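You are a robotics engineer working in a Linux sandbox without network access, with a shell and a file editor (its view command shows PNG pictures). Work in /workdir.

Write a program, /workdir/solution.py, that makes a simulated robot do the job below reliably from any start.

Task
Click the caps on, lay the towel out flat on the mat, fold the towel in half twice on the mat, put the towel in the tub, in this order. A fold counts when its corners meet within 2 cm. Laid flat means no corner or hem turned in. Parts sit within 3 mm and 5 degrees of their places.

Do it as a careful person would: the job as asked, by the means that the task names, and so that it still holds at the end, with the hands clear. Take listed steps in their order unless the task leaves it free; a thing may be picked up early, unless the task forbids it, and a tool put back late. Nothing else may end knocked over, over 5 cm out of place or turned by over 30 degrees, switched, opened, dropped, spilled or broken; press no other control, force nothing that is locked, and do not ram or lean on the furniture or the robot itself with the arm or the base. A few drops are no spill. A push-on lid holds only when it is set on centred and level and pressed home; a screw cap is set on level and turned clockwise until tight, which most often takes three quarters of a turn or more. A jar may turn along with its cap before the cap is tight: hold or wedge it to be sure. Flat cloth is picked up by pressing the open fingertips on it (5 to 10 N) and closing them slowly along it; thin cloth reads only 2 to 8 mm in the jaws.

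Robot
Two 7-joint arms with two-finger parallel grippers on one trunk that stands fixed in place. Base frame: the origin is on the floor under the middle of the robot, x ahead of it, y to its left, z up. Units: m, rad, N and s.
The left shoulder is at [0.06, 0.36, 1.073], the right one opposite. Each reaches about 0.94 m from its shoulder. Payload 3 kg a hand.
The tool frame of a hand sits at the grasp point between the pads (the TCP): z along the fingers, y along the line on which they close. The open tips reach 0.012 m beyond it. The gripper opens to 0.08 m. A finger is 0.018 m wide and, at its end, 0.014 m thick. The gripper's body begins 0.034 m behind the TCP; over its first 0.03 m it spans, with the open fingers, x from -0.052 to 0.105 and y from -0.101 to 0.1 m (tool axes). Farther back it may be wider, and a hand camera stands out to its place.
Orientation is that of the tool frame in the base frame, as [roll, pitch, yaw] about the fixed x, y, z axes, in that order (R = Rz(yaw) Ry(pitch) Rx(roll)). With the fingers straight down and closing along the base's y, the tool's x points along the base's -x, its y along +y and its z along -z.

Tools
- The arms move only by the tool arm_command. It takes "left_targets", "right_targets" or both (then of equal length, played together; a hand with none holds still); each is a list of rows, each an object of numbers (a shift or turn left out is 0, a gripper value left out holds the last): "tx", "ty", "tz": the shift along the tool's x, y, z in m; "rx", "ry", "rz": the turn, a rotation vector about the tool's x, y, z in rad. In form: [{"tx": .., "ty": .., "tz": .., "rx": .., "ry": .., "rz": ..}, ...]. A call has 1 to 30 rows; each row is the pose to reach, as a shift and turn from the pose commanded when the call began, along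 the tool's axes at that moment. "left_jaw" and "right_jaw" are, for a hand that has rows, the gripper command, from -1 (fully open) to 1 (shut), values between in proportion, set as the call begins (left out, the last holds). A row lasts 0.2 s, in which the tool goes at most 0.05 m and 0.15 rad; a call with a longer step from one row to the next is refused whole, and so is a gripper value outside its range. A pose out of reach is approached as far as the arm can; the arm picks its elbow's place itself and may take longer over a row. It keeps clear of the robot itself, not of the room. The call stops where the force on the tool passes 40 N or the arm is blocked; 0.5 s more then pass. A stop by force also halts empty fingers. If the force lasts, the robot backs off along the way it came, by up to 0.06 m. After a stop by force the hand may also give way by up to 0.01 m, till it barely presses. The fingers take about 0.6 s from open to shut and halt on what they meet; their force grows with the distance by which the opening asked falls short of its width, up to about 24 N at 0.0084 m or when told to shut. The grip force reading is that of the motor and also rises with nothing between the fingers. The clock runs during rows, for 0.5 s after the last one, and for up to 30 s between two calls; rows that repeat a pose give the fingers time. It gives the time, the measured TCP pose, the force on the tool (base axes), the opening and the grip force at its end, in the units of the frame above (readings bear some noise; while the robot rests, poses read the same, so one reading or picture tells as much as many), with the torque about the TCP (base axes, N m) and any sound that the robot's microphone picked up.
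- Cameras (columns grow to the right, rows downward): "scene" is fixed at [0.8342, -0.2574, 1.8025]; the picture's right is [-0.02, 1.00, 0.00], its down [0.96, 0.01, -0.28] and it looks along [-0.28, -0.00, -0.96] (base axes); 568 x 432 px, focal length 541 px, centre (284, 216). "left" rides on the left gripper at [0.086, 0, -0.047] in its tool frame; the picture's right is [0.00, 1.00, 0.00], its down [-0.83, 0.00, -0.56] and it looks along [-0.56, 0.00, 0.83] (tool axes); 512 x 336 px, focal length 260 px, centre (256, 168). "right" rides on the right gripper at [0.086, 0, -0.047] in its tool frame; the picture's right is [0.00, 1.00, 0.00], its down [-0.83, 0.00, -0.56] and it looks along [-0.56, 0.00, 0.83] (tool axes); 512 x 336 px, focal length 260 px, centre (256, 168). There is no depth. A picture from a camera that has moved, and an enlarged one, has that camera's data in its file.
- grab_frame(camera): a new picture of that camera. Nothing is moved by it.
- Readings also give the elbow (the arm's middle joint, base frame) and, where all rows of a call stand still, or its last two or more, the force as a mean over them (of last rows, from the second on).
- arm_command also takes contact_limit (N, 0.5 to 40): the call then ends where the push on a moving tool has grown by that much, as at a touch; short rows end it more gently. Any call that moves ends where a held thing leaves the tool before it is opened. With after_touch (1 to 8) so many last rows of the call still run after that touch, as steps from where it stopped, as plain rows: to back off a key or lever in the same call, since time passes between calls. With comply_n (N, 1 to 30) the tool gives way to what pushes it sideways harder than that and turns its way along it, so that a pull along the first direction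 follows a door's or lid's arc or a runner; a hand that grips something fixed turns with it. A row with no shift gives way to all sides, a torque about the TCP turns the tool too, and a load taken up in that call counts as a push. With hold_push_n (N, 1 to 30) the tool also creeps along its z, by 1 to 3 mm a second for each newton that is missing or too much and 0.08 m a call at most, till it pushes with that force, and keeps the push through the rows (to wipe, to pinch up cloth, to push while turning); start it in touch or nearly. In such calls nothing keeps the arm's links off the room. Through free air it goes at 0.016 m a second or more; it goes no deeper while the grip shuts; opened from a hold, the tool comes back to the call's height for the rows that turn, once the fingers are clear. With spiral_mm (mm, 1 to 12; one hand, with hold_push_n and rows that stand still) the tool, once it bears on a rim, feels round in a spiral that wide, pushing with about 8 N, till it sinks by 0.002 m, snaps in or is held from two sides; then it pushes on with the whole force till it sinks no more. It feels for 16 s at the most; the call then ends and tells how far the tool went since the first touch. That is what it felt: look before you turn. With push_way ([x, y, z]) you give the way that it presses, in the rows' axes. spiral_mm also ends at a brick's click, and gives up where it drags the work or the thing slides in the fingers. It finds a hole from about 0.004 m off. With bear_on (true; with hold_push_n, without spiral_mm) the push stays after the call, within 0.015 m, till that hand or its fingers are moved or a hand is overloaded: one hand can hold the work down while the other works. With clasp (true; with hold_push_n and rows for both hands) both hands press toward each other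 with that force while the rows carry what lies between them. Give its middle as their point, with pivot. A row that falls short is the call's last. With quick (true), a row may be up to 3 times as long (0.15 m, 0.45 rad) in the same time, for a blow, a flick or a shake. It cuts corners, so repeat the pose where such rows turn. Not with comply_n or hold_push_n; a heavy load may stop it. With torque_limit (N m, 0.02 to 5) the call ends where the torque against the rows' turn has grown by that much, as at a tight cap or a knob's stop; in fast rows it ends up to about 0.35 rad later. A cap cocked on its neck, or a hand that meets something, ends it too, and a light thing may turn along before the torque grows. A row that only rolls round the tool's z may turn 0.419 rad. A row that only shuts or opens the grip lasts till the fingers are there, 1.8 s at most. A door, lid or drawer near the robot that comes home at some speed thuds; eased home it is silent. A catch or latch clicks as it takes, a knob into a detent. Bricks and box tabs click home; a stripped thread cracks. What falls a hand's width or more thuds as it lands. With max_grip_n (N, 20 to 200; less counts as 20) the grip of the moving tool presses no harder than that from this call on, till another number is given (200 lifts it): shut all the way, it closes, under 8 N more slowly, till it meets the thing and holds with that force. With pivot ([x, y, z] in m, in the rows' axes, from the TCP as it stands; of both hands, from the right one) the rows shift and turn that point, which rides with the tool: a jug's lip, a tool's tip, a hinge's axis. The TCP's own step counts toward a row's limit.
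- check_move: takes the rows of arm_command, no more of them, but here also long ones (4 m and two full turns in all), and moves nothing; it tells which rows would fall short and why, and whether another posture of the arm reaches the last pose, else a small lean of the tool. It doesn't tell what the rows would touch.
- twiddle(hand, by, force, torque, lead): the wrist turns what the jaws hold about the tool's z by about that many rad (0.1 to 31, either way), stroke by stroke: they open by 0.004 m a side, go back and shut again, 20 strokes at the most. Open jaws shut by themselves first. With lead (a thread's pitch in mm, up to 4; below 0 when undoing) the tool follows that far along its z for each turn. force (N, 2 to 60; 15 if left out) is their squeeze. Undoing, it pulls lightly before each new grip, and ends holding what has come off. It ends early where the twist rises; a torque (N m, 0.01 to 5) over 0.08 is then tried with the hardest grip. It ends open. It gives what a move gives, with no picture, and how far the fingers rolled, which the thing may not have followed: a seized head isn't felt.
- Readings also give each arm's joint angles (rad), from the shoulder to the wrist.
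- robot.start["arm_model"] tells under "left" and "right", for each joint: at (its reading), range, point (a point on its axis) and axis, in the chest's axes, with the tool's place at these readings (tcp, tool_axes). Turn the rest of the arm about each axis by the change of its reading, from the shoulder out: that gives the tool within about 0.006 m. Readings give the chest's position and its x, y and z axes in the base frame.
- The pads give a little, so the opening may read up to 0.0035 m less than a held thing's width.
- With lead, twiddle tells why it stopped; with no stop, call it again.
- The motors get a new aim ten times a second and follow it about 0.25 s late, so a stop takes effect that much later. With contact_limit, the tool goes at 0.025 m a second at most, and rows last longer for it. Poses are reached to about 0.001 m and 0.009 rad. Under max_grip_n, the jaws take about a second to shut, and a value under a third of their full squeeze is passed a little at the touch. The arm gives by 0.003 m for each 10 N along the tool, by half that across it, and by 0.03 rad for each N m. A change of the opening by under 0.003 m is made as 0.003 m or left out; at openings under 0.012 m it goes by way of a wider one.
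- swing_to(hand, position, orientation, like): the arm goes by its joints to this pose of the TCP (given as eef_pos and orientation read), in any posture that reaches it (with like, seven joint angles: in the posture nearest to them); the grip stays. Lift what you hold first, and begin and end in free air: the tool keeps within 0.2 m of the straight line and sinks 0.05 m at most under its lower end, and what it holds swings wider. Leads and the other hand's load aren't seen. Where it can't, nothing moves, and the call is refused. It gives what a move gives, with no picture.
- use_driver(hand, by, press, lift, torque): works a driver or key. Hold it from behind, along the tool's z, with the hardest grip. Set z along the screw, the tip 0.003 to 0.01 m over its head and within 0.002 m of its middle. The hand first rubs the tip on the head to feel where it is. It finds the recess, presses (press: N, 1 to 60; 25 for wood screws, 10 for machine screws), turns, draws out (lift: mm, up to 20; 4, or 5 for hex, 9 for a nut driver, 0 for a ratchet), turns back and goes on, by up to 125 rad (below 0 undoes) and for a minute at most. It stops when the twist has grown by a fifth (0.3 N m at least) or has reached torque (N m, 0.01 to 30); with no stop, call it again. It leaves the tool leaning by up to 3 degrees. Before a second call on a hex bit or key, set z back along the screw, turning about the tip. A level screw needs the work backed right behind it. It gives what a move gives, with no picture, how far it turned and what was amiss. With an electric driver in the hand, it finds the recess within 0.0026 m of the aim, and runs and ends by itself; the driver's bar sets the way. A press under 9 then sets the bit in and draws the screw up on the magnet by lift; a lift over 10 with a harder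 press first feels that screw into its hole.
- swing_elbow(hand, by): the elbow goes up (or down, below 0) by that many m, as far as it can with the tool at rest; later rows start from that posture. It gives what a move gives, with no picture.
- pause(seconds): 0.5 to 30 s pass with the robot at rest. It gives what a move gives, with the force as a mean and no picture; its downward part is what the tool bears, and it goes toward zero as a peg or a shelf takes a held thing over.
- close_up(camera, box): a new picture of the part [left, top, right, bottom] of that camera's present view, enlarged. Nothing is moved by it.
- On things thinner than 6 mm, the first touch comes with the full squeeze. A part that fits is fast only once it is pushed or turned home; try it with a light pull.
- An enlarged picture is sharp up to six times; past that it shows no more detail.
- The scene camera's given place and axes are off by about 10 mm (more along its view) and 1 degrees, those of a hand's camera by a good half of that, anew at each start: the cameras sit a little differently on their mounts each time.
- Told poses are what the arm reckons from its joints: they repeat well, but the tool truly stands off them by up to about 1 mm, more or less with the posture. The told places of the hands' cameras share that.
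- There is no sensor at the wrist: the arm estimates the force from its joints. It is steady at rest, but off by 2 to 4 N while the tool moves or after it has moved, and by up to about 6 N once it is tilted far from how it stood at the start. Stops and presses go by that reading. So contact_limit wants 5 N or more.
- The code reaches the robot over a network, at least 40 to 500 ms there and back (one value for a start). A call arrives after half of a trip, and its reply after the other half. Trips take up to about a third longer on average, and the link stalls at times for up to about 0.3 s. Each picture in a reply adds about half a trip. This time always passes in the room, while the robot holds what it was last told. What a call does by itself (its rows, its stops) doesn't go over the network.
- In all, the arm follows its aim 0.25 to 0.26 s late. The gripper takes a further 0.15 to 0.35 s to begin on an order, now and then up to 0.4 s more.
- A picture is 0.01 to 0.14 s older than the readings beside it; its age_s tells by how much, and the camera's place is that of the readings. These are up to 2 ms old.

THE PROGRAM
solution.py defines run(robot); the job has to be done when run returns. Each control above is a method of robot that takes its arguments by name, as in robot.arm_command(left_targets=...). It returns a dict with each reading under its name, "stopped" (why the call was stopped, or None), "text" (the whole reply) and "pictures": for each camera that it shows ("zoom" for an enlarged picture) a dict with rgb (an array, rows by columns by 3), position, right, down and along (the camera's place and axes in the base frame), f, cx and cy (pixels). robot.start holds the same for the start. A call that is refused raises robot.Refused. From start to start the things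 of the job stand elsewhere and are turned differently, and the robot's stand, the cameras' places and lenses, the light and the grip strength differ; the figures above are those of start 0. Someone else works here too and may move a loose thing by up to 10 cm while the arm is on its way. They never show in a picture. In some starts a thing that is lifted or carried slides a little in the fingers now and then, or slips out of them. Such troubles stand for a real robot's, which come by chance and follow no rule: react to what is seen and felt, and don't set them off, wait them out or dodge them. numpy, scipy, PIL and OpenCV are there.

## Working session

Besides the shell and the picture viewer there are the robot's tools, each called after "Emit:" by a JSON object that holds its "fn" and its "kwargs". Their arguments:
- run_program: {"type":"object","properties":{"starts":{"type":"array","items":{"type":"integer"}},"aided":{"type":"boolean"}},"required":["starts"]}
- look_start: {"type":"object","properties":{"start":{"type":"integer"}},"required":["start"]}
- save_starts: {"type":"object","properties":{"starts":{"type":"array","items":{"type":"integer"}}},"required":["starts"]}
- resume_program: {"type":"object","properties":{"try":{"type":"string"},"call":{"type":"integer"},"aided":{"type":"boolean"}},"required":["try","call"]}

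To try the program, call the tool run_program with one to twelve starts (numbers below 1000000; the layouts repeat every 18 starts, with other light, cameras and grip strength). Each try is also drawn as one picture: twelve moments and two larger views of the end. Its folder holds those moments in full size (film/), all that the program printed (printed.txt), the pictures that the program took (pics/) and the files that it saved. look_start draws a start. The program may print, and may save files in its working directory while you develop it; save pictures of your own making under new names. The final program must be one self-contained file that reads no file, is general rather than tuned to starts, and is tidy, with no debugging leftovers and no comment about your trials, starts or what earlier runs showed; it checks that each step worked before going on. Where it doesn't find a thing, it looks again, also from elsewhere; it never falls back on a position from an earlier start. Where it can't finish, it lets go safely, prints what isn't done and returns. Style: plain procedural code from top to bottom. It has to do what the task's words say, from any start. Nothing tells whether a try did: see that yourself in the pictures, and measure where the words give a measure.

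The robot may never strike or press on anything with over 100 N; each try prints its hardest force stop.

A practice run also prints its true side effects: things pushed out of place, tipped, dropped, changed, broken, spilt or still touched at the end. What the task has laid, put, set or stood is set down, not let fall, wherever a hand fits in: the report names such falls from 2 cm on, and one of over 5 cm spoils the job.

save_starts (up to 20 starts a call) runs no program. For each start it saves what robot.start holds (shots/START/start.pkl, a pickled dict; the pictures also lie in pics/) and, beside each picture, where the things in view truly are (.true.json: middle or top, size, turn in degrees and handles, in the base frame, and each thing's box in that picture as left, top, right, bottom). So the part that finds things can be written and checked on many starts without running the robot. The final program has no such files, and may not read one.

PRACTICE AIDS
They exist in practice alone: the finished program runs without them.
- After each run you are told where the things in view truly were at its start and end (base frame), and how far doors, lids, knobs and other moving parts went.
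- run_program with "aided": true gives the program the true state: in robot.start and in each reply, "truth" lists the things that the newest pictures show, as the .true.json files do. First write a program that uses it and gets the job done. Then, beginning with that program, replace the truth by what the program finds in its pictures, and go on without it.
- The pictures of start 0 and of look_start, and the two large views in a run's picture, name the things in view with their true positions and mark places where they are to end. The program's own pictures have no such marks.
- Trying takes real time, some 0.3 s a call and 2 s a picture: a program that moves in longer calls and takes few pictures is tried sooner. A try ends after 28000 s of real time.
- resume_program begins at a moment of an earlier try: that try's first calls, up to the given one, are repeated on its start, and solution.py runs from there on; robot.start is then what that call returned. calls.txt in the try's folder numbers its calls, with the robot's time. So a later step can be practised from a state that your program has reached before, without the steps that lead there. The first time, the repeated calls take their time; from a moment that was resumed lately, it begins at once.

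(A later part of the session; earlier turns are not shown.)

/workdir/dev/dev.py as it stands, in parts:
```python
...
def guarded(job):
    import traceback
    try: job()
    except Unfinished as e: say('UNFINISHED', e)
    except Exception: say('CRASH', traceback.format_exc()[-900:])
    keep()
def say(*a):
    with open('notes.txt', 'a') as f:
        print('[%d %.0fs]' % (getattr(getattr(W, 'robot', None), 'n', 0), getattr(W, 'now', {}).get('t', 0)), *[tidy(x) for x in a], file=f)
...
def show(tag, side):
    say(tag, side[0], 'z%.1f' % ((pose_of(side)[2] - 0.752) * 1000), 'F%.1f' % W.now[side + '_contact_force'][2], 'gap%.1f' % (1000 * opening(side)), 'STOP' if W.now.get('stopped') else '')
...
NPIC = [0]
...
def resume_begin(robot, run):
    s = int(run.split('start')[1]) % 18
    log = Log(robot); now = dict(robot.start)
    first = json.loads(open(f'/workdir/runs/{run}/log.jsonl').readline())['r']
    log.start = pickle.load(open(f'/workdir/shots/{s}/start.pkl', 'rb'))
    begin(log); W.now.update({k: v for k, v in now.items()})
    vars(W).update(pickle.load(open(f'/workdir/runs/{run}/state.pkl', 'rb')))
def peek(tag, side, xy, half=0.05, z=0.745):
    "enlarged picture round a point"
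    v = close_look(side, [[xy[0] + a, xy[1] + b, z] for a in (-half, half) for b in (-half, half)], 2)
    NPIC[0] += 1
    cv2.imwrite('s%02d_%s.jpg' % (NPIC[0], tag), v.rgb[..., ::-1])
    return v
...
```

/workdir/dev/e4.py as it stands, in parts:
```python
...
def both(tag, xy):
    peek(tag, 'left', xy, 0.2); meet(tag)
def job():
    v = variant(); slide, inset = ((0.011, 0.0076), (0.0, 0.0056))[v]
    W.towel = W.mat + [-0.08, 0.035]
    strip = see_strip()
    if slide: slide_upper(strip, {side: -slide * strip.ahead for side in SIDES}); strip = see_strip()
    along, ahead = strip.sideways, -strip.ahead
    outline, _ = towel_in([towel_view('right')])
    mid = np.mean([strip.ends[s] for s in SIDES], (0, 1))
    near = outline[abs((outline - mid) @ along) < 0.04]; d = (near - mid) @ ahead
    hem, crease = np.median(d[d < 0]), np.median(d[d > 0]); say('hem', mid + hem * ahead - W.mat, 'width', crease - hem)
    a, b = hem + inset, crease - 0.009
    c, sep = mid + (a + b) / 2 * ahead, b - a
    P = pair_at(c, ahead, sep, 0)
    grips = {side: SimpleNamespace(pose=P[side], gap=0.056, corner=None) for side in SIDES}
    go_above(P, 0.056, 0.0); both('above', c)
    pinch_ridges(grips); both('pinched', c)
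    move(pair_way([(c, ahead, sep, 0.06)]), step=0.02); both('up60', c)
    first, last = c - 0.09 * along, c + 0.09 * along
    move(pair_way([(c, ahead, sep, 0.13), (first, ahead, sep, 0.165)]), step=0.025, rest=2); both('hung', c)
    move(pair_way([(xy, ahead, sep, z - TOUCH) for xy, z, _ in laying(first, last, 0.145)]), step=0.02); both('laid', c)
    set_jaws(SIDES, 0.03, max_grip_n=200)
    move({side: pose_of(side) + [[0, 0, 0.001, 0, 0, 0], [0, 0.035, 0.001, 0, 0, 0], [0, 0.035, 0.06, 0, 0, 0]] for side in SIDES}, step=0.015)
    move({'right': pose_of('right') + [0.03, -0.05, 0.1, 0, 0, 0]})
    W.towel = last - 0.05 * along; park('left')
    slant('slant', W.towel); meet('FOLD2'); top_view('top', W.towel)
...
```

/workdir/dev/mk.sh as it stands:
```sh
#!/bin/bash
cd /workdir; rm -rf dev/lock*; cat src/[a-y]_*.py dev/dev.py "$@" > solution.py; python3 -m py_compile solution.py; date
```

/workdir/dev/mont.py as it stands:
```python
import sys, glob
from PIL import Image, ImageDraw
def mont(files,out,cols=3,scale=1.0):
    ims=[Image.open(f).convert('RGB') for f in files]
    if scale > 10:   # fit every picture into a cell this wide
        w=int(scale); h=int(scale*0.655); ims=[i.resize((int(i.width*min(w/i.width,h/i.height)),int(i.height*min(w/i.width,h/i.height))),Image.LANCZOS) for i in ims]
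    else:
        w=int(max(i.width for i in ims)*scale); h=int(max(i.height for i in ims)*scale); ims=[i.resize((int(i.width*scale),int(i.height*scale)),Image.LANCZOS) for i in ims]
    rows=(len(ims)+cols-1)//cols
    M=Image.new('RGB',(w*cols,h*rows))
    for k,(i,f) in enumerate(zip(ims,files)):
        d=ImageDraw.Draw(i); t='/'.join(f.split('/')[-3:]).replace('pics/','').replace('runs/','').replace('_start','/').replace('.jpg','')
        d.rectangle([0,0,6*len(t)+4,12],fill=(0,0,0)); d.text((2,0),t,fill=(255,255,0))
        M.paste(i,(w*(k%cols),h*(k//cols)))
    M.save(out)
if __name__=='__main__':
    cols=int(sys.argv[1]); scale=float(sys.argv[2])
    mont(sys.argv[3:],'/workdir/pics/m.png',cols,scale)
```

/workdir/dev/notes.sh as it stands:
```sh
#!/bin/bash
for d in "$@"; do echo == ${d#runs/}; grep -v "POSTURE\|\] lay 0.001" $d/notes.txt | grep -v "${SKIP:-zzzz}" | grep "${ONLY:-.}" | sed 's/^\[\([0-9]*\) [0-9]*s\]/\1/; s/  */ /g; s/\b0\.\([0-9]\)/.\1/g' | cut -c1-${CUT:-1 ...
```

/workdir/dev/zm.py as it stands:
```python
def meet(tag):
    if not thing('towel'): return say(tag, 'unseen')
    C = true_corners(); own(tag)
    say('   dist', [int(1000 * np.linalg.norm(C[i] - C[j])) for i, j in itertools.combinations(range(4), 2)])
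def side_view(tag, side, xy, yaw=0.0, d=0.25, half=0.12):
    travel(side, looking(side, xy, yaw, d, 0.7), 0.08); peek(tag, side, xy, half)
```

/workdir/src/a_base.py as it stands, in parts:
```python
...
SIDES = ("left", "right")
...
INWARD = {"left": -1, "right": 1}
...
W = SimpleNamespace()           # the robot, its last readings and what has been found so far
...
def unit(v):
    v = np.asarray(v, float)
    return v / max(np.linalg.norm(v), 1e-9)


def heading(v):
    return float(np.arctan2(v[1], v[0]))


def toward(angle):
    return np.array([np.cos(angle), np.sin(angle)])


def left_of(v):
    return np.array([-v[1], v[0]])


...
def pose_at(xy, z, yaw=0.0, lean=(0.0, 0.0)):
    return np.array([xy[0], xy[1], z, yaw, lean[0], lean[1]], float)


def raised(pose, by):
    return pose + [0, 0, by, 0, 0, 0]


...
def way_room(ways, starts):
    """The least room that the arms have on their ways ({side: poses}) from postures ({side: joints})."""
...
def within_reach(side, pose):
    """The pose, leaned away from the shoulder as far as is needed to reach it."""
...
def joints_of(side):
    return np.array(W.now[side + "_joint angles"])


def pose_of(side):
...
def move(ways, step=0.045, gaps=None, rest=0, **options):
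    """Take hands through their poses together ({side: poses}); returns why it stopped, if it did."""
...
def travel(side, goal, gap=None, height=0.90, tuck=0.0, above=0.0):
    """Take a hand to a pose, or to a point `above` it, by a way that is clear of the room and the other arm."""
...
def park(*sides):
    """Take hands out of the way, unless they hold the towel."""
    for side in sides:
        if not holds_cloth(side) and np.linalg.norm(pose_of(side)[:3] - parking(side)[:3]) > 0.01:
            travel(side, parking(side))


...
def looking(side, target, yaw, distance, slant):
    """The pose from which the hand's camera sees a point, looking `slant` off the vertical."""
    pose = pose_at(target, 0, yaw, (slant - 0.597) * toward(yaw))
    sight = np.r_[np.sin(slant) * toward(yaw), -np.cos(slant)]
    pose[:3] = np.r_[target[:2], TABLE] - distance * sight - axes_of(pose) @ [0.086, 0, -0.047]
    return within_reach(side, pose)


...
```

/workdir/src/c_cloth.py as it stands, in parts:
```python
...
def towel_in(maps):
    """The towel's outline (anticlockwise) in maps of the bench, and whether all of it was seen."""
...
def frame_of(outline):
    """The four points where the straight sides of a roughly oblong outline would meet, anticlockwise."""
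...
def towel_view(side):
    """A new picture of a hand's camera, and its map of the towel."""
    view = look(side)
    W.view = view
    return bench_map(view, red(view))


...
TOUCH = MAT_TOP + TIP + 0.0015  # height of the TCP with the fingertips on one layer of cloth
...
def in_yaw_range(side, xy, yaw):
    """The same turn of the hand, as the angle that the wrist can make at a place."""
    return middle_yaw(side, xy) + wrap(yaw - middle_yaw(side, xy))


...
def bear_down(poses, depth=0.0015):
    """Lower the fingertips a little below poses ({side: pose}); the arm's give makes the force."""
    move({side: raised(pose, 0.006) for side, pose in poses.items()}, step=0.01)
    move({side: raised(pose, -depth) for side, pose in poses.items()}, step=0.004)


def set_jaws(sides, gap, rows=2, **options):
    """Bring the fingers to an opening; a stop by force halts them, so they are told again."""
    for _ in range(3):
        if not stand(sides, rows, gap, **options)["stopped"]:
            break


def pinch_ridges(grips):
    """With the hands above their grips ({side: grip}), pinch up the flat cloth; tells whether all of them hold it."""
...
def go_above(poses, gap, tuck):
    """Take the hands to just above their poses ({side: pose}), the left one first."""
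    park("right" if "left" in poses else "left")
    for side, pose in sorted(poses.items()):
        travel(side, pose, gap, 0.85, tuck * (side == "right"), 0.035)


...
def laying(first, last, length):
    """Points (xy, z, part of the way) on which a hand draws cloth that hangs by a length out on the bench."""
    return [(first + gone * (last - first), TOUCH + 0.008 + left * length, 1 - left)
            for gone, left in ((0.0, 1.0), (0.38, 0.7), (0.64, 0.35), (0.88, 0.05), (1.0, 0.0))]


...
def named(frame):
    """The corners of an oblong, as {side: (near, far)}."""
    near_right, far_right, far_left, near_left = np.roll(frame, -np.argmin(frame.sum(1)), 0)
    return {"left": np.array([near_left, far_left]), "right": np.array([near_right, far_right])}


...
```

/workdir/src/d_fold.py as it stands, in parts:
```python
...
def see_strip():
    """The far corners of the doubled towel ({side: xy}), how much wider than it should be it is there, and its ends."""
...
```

Emit:
{"fn": "resume_program", "kwargs": {"try": "049_start10", "call": 136, "aided": true}}

```text
start 10: the program ran to its end; ended at 388 s after 67 calls; force stops 0; side effects: none; picture: runs/058_start10/film.png
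truly, at the start (base frame, m): glue manifold middle [0.615, -0.501, 0.764], turned -143.0 degrees; yellow port cap middle [0.693, -0.644, 0.749], turned -116.0 degrees; yellow port cap middle [0.513, -0.521, 0.749], turned -1.0 degrees; yellow port cap middle [0.472, -0.533, 0.749], turned -5.0 degrees; yellow port cap middle [0.595, -0.611, 0.749], turned 43.0 degrees; towel middle [0.743, -0.022, 0.755], its own corners [[0.722, -0.019, 0.741], [0.71, -0.094, 0.744], [0.711, -0.079, 0.749], [0.802, 0.087, 0.741]], 29% lying open; mat top [0.64, -0.305, 0.741], turned -90.0 degrees; tub top [0.54, 0.02, 0.744], turned -90.0 degrees; tub middle [0.54, 0.02, 0.765], turned -90.0 degrees; test record slip middle [0.475, 0.29, 0.881], its own corners [[0.425, 0.324, 0.88], [0.425, 0.256, 0.881], [0.525, 0.256, 0.88], [0.525, 0.324, 0.88]], 100% lying open
truly, at the end (base frame, m): glue manifold middle [0.615, -0.501, 0.764], turned -143.0 degrees; yellow port cap middle [0.693, -0.644, 0.749], turned -116.0 degrees; yellow port cap middle [0.513, -0.521, 0.749], turned -1.0 degrees; yellow port cap middle [0.472, -0.533, 0.749], turned -5.0 degrees; yellow port cap middle [0.595, -0.611, 0.749], turned 43.0 degrees; towel middle [0.594, -0.261, 0.749], its own corners [[0.495, -0.311, 0.744], [0.651, -0.362, 0.742], [0.626, -0.288, 0.742], [0.502, -0.311, 0.742]], 33% lying open; mat top [0.64, -0.305, 0.741], turned -90.0 degrees; tub top [0.54, 0.02, 0.744], turned -90.0 degrees; test record slip middle [0.475, 0.29, 0.881], its own corners [[0.425, 0.324, 0.88], [0.425, 0.256, 0.881], [0.525, 0.256, 0.88], [0.525, 0.324, 0.88]], 100% lying open; test record slip middle [0.479, 0.362, 0.881], its own corners [[0.429, 0.396, 0.88], [0.429, 0.328, 0.88], [0.529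, 0.328, 0.88], [0.529, 0.396, 0.88]], 100% lying open; rubber stamp middle [0.59, 0.305, 0.918], turned -90.0 degrees; filter bell middle [0.885, -0.445, 0.777], turned -90.0 degrees; tub middle [0.54, 0.02, 0.765], turned -90.0 degrees; glue filter base middle [0.895, -0.32, 0.803], turned -90.0 degrees; new screen middle [0.875, -0.205, 0.765], turned -90.0 degrees
```

```bash
cd /workdir; d=$(ls -d runs/* | tail -1); dev/notes.sh $d; python3 dev/mont.py 5 390 $d/s[0-9]*.jpg
```

```text
== 058_start10
9 strip ([-.148 .181],[-.149 -.109]) (-.001972,.001303)
9 true strip (-152,-111,3) (-148,-114,2) (-148,184,2) (-150,182,3) open .51
9 dist (5,295,293,298,296,3)
17 stroke l y-1.6 l0.0 F[-5. -1. 6.] r y1.6 l0.0 F[-4. 2. 9.]
30 strip ([-.148 .18 ],[-.146 -.112]) (-.001518,-.001294)
30 true strip (-143,-111,5) (-148,-114,2) (-148,184,2) (-141,181,4) open .52
30 dist (6,295,292,298,295,7)
31 hem [-.154 .033] width .1477
37 true above (-143,-111,5) (-148,-114,2) (-148,184,2) (-141,181,4) open .52
37 dist (6,295,292,298,295,7)
41 ridge 1.5 l z5.0 F3.5 gap2.5 
41 ridge 1.5 r z4.9 F6.4 gap2.2 
42 true pinched (-149,-94,3) (-146,-112,2) (-149,176,2) (-146,165,4) open .48
42 dist (18,270,259,288,277,11)
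44 true up60 (-150,-70,4) (-140,-100,2) (-140,161,2) (-143,146,3) open .42
44 dist (31,231,216,261,246,15)
45 ODD ['left hand out of reach, approached as far as the arm can: row 7 (row 7: the arm is stret
46 true hung (-141,-53,39) (-56,-64,2) (-13,15,2) (-138,-44,35) open .14
46 dist (93,149,10,89,90,142)
48 true laid (-144,-7,4) (11,-57,3) (-14,17,2) (-138,-6,2) open .31
48 dist (162,132,6,78,157,126)
56 true FOLD2 (-145,-6,4) (11,-57,2) (-14,17,2) (-138,-6,2) open .33
56 dist (164,133,7,78,157,126)
67 true top (-145,-6,4) (11,-57,2) (-14,17,2) (-138,-6,2) open .33
67 dist (164,133,7,78,157,126)
```

View /workdir/pics/m.png

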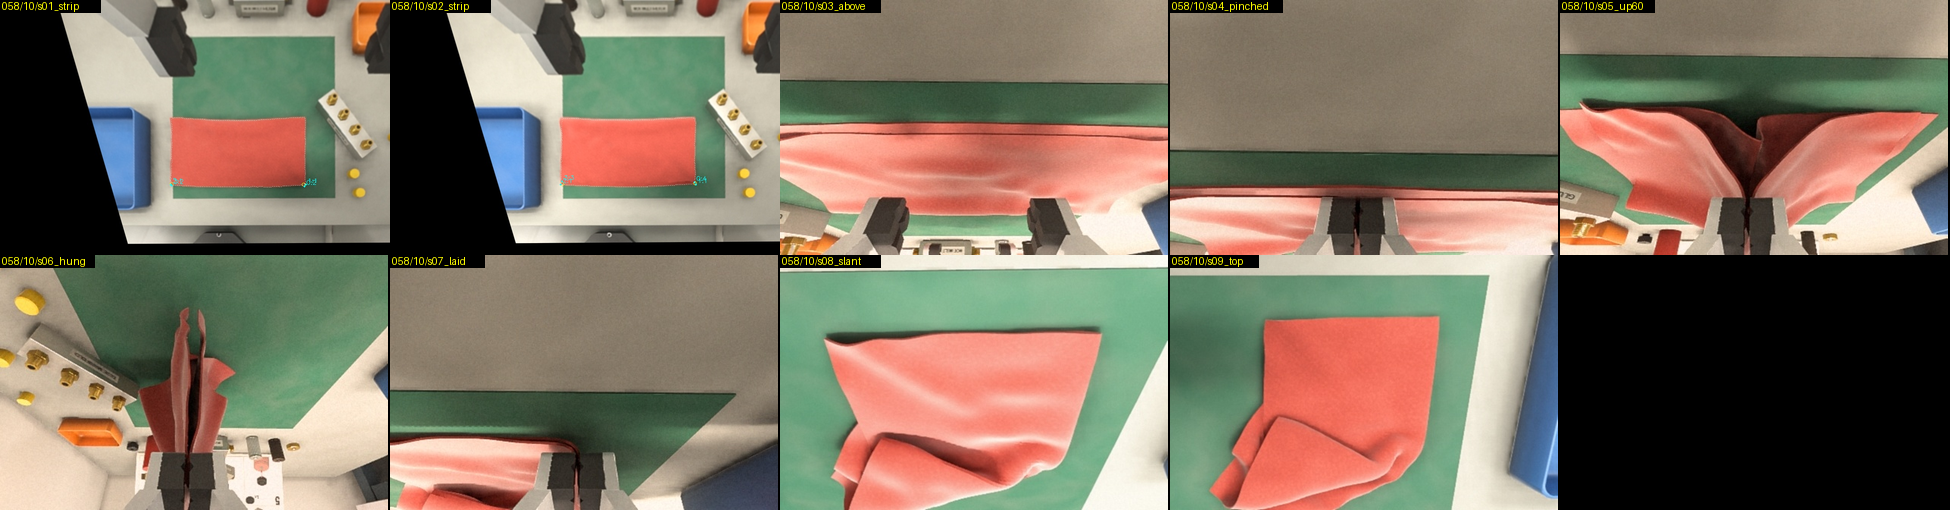

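```bash
cd /workdir && python3 - <<'EOF'
s=open('dev/e4.py').read()
s=s.replace("((0.011, 0.0076), (0.0, 0.0056))[v]","((0.012, 0.002), (0.0, 0.0056))[v]")
s=s.replace("    pinch_ridges(grips); both('pinched', c)","""    move({side: raised(P[side], 0.005) for side in SIDES}, step=0.01); peek('near', 'left', P['left'][:2], 0.04)
    bear_down(P, 0.0015); peek('down', 'left', P['left'][:2], 0.04); meet('down'); show('down', 'left'); show('down', 'right')
    set_jaws(SIDES, 0.0, max_grip_n=20); peek('shut', 'left', P['left'][:2], 0.04); meet('shut'); show('shut', 'left'); show('shut', 'right')""")
s=s.replace("first, last = c - 0.09 * along, c + 0.09 * along","first, last = c - 0.06 * along, c + 0.12 * along").replace("    strip = see_strip()\n    if slide: slide_upper","    strip = see_strip()\n    if slide: slide_upper")
open('dev/e4.py','w').write(s)
EOF
dev/mk.sh dev/zm.py dev/e0.py dev/e4.py
```

```text
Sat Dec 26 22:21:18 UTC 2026
```

Emit:
{"fn": "resume_program", "kwargs": {"try": "049_start10", "call": 136, "aided": true}}

```text
start 10: the program ran to its end; ended at 387 s after 69 calls; force stops 0; side effects: none; picture: runs/059_start10/film.png
truly, at the start (base frame, m): glue manifold middle [0.615, -0.501, 0.764], turned -143.0 degrees; yellow port cap middle [0.693, -0.644, 0.749], turned -116.0 degrees; yellow port cap middle [0.513, -0.521, 0.749], turned -1.0 degrees; yellow port cap middle [0.472, -0.533, 0.749], turned -5.0 degrees; yellow port cap middle [0.595, -0.611, 0.749], turned 43.0 degrees; towel middle [0.743, -0.022, 0.755], its own corners [[0.722, -0.019, 0.741], [0.71, -0.094, 0.744], [0.711, -0.079, 0.749], [0.802, 0.087, 0.741]], 29% lying open; mat top [0.64, -0.305, 0.741], turned -90.0 degrees; tub top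 [0.54, 0.02, 0.744], turned -90.0 degrees; tub middle [0.54, 0.02, 0.765], turned -90.0 degrees; test record slip middle [0.475, 0.29, 0.881], its own corners [[0.425, 0.324, 0.88], [0.425, 0.256, 0.881], [0.525, 0.256, 0.88], [0.525, 0.324, 0.88]], 100% lying open
truly, at the end (base frame, m): glue manifold middle [0.615, -0.501, 0.764], turned -143.0 degrees; yellow port cap middle [0.693, -0.644, 0.749], turned -116.0 degrees; yellow port cap middle [0.513, -0.521, 0.749], turned -1.0 degrees; yellow port cap middle [0.472, -0.533, 0.749], turned -5.0 degrees; yellow port cap middle [0.595, -0.611, 0.749], turned 43.0 degrees; towel middle [0.562, -0.208, 0.747], its own corners [[0.494, -0.278, 0.75], [0.492, -0.285, 0.744], [0.495, -0.278, 0.743], [0.504, -0.276, 0.742]], 27% lying open; mat top [0.64, -0.305, 0.741], turned -90.0 degrees; tub top [0.54, 0.024, 0.744], turned -90.0 degrees; test record slip middle [0.475, 0.29, 0.881], its own corners [[0.425, 0.324, 0.88], [0.425, 0.256, 0.881], [0.525, 0.256, 0.88], [0.525, 0.324, 0.88]], 100% lying open; test record slip middle [0.479, 0.362, 0.881], its own corners [[0.429, 0.396, 0.88], [0.429, 0.328, 0.88], [0.529, 0.328, 0.88], [0.529, 0.396, 0.88]], 100% lying open; rubber stamp middle [0.59, 0.305, 0.918], turned -90.0 degrees; tub middle [0.54, 0.024, 0.765], turned -90.0 degrees
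```

```bash
cd /workdir; d=$(ls -d runs/* | tail -1); dev/notes.sh $d | tail -n +8; python3 dev/mont.py 5 390 $(ls $d/s[0-9]*.jpg | tail -n +3)
```

```text
30 dist (8,295,292,298,295,9)
31 hem [-.154 .034] width .1471
37 true above (-141,-111,5) (-148,-114,2) (-148,184,2) (-139,181,4) open .52
37 dist (8,295,292,298,295,9)
42 true down (-141,-111,5) (-148,-114,2) (-148,184,2) (-139,181,4) open .52
42 dist (8,295,292,298,295,9)
42 down l z4.1 F1.7 gap55.8 
42 down r z5.0 F7.4 gap55.8 
44 true shut (-144,-97,5) (-151,-102,2) (-153,168,2) (-143,168,4) open .47
44 dist (9,265,265,270,270,10)
44 shut l z5.3 F3.4 gap3.6 
44 shut r z5.1 F5.5 gap2.2 
46 true up60 (-148,-73,4) (-155,-78,2) (-152,146,2) (-141,146,4) open .4
46 dist (8,219,219,224,224,11)
48 true hung (-134,-40,38) (-143,-27,31) (-143,-21,33) (-134,-19,35) open .09
48 dist (17,21,21,6,12,9)
50 true laid (-146,21,8) (-150,18,4) (-145,27,3) (-136,29,2) open .25
50 dist (6,7,14,10,17,9)
58 true FOLD2 (-146,27,10) (-148,20,4) (-145,27,3) (-136,29,2) open .27
58 dist (9,7,12,7,15,9)
69 true top (-146,27,10) (-148,20,4) (-145,27,3) (-136,29,2) open .27
69 dist (9,7,12,7,15,9)
```

View /workdir/pics/m.png

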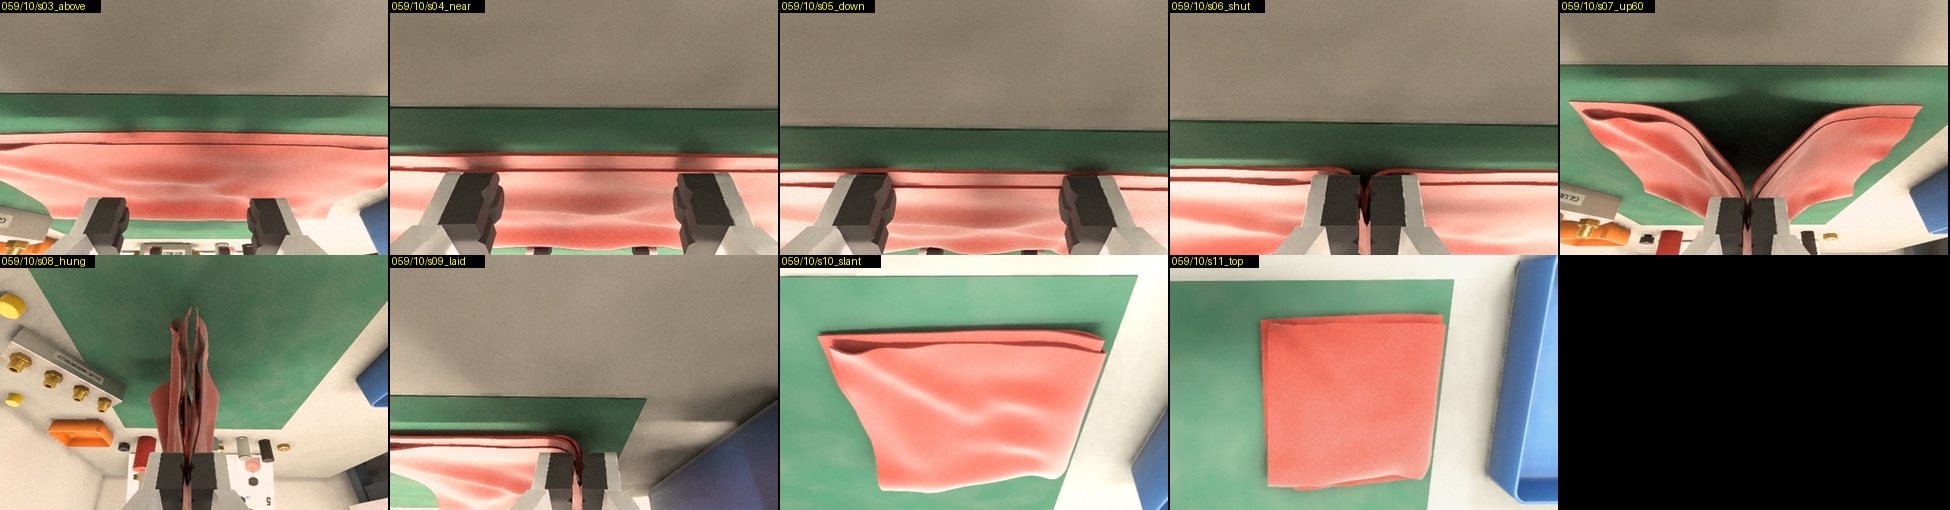

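```bash
cd /workdir && cat > dev/e5.py <<'EOF'
LEAN = 0.3
def pair(middle, angle, span, z, tilt=(0.0, 0.0)):
    poses = {}
    for side in SIDES:
        inward = INWARD[side] * toward(angle); xy = middle - inward * span / 2
        poses[side] = within_reach(side, pose_at(xy, z + 0.002, in_yaw_range(side, xy, heading(inward)), LEAN * inward + tilt))
    return poses
def ways(steps):
    P = [pair(*s) for s in steps]
    return {side: [p[side] for p in P] for side in SIDES}
def both(tag, xy, side='left'):
    peek(tag, side, xy, 0.2); meet(tag)
def hem_look(tag, xy):
    v = peek(tag, 'left', xy, 0.04); pickle.dump(v, open('%s%d.pkl' % (tag, NPIC[0]), 'wb')); meet(tag)
def job():
    W.towel = W.mat + [-0.08, 0.035]
    outline, _ = towel_in([towel_view('right')]); ends = named(frame_of(outline))
    along = unit(ends['left'].mean(0) - ends['right'].mean(0)); ahead = -left_of(along); angle = heading(along) + np.pi / 2
    mid = np.mean([ends[s] for s in SIDES], (0, 1))
    near = outline[abs((outline - mid) @ along) < 0.04]; d = (near - mid) @ ahead
    hem, crease = np.median(d[d < 0]), np.median(d[d > 0]); say('hem', mid + hem * ahead - W.mat, 'width', crease - hem)
    P = pair(mid + (hem + crease - 0.007) / 2 * ahead, angle, crease - hem - 0.011, TOUCH)
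    go_above({'left': P['left']}, 0.056, 0.0); hem_look('hem', P['left'][:2])
    at = P['left'] + [*(0.04 * ahead), 0, 0, 0, 0]
    move({'left': raised(at, 0.02)}); bear_down({'left': at}, 0.0005); show('push', 'left')
    move({'left': pose_of('left') + [*(0.012 * ahead), 0, 0, 0, 0]}, step=0.003); move({'left': [raised(pose_of('left'), 0.03), raised(P['left'], 0.035)]})
    hem_look('hem', P['left'][:2])
    outline, _ = towel_in([towel_view('left')]); near = outline[abs((outline - mid) @ along) < 0.015]; d = (near - mid) @ ahead; say('left sees', np.median(d[d < 0]) - hem, np.median(d[d > 0]) - crease)
    a, b = hem + 0.002, crease - 0.004
    c, sep = mid + (a + b) / 2 * ahead, b - a
    P = pair(c, angle, sep, TOUCH)
    travel('right', P['right'], 0.056, 0.85, 0.0, 0.035)
    bear_down(P, 0.0015); peek('down', 'left', P['left'][:2], 0.04)
    set_jaws(SIDES, 0.0, max_grip_n=20); show('shut', 'left'); show('shut', 'right')
    last = c + (0.10 - (c - W.mat)[1]) * along; first = last - 0.17 * along
    move(ways([(c, angle, sep, TOUCH + 0.06), (c, angle, sep, TOUCH + 0.13), (first, angle, sep, TOUCH + 0.165)]), step=0.025, rest=2); both('hung', c)
    move(ways([(xy, angle, sep, z) for xy, z, _ in laying(first, last, 0.145)]), step=0.02)
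    set_jaws(SIDES, 0.04, max_grip_n=200)
    move({side: pose_of(side) + [[*(0.015 * along), 0.003, 0, 0, 0], [*(0.015 * along), 0.06, 0, 0, 0]] for side in SIDES}, step=0.015)
    both('FOLD2', c); both('right', c, 'right')
    outline, _ = towel_in([towel_view('left')]); o2, _ = towel_in([towel_view('right')])
    edge = np.percentile((outline - c) @ along, 93); say('edge', c + edge * along - W.mat, np.percentile((o2 - c) @ along, 93) - edge)
    S = 0.05; m = c + (edge - S / 2 + 0.006) * along; sp = sep - 0.014; tilt = -0.08 * along
    P = pair(m, angle, sp, TOUCH + 0.002, tilt)
    move({side: raised(P[side], 0.03) for side in SIDES}, gaps={side: S for side in SIDES}, rest=2)
    bear_down(P, 0.003); show('down', 'left'); show('down', 'right'); peek('down2', 'left', P['left'][:2], 0.06)
    for left in (2 / 3, 1 / 3, 0.0):
        move({side: pose_of(side) - [*(S / 6 * along), 0, 0, 0, 0] for side in SIDES}, step=0.002, gaps={side: left * S for side in SIDES}, max_grip_n=200)
    set_jaws(SIDES, 0.0, max_grip_n=20); show('scooped', 'left'); show('scooped', 'right'); both('scooped', c)
    m = m - S / 2 * along; tub = W.things['tub'][0]; end = np.pi / 2; out = np.array([1.0, 0])
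    first, last = tub - 0.07 * out, tub + 0.052 * out
    up = [(m - 0.01 * along, angle, sp, TOUCH + 0.04), (m - 0.05 * along, angle, sp, TOUCH + 0.12), (m - 0.05 * along, angle, sp, TOUCH + 0.19), ((m + tub) / 2, (angle + end) / 2, sp, TOUCH + 0.19), (tub - 0.05 * out, end, sp, TOUCH + 0.19)]
    down = [(first, end, sp, TOUCH + 0.14)] + [(xy, end, sp, z + 0.012) for xy, z, _ in laying(first, last, 0.1)]
    w = ways(up + down); say('room', way_room({s: [pose_of(s)] + w[s] for s in SIDES}, {s: joints_of(s) for s in SIDES}))
    move(ways(up), step=0.025, rest=2); both('over', tub)
    move(ways(down), step=0.015); peek('in', 'left', tub, 0.2); meet('in')
    set_jaws(SIDES, 0.03, max_grip_n=200); move({side: raised(pose_of(side), 0.09) for side in SIDES}, step=0.02)
    park('right'); travel('left', looking('left', tub, -np.pi / 2, 0.3, 0.3), 0.08); peek('tub', 'left', tub, 0.12); meet('TUB')
def run(robot):
    resume_begin(robot, '049_start10'); guarded(job)
EOF
dev/mk.sh dev/zm.py dev/e0.py dev/e5.py
```

```text
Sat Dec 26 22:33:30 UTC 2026
```

Emit:
{"fn": "resume_program", "kwargs": {"try": "049_start10", "call": 136, "aided": true}}

```text
start 10: the program ran to its end; ended at 348 s after 48 calls; force stops 0; side effects: none; picture: runs/060_start10/film.png
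truly, at the start (base frame, m): glue manifold middle [0.615, -0.501, 0.764], turned -143.0 degrees; yellow port cap middle [0.693, -0.644, 0.749], turned -116.0 degrees; yellow port cap middle [0.513, -0.521, 0.749], turned -1.0 degrees; yellow port cap middle [0.472, -0.533, 0.749], turned -5.0 degrees; yellow port cap middle [0.595, -0.611, 0.749], turned 43.0 degrees; towel middle [0.743, -0.022, 0.755], its own corners [[0.722, -0.019, 0.741], [0.71, -0.094, 0.744], [0.711, -0.079, 0.749], [0.802, 0.087, 0.741]], 29% lying open; mat top [0.64, -0.305, 0.741], turned -90.0 degrees; tub top [0.54, 0.02, 0.744], turned -90.0 degrees; tub middle [0.54, 0.02, 0.765], turned -90.0 degrees; test record slip middle [0.475, 0.29, 0.881], its own corners [[0.425, 0.324, 0.88], [0.425, 0.256, 0.881], [0.525, 0.256, 0.88], [0.525, 0.324, 0.88]], 100% lying open
truly, at the end (base frame, m): glue manifold middle [0.615, -0.501, 0.764], turned -143.0 degrees; yellow port cap middle [0.693, -0.644, 0.749], turned -116.0 degrees; yellow port cap middle [0.513, -0.521, 0.749], turned -1.0 degrees; yellow port cap middle [0.472, -0.533, 0.749], turned -5.0 degrees; yellow port cap middle [0.595, -0.611, 0.749], turned 43.0 degrees; towel middle [0.557, 0.007, 0.749], its own corners [[0.48, 0.072, 0.749], [0.465, 0.056, 0.745], [0.474, 0.054, 0.745], [0.486, 0.06, 0.745]], 26% lying open; mat top [0.64, -0.305, 0.741], turned -90.0 degrees; tub top [0.54, 0.02, 0.744], turned -90.0 degrees; tub middle [0.54, 0.02, 0.765], turned -90.0 degrees; test record slip middle [0.475, 0.29, 0.881], its own corners [[0.425, 0.324, 0.88], [0.425, 0.256, 0.881], [0.525, 0.256, 0.88], [0.525, 0.324, 0.88]], 100% lying open; burnt screen middle [0.89, -0.145, 0.765], turned -90.0 degrees;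 screen retainer middle [0.92, -0.085, 0.745], turned -90.0 degrees
```

```bash
cd /workdir; d=$(ls -d runs/* | tail -1); dev/notes.sh $d; python3 dev/mont.py 4 480 $(ls $d/s[0-9]*.jpg)
```

```text
== 060_start10
1 hem [-.153 .034] width .1452
5 true hem (-152,-111,3) (-148,-114,2) (-148,184,2) (-150,182,3) open .51
5 dist (5,295,293,298,296,3)
8 push l z5.5 F2.0 gap55.4 
11 true hem (-152,-105,4) (-148,-114,2) (-148,184,2) (-149,176,4) open .51
11 dist (10,289,281,298,290,8)
12 left sees -.002002 .02771
18 shut l z4.4 F2.0 gap3.2 
18 shut r z4.7 F6.3 gap3.2 
20 true hung (-145,-81,41) (-144,-67,31) (-148,-66,31) (-143,-64,39) open .08
20 dist (17,18,17,4,8,9)
24 true FOLD2 (-150,-31,5) (-148,-34,2) (-146,-19,3) (-143,-17,2) open .26
24 dist (4,12,15,15,17,3)
25 true right (-150,-31,5) (-148,-34,2) (-146,-19,3) (-143,-17,2) open .26
25 dist (4,12,15,15,17,3)
27 edge [-.082 .114] -.003218
30 down l z6.4 F3.8 gap50.0 
30 down r z6.3 F8.4 gap50.0 
35 scooped l z5.6 F3.8 gap10.1 
35 scooped r z5.3 F7.0 gap6.5 
36 true scooped (-142,-41,4) (-138,-46,2) (-140,-32,2) (-143,-17,2) open .22
36 dist (6,9,24,14,29,15)
36 room -.02825
38 true over (-164,375,81) (-164,355,59) (-162,357,66) (-153,356,68) open .07
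38 dist (29,23,25,7,14,9)
40 true in (-160,378,9) (-176,362,5) (-166,360,5) (-154,366,5) open .21
40 dist (22,19,14,10,22,13)
48 true TUB (-160,377,9) (-175,361,5) (-166,359,5) (-154,365,5) open .26
48 dist (22,19,14,9,21,13)
```

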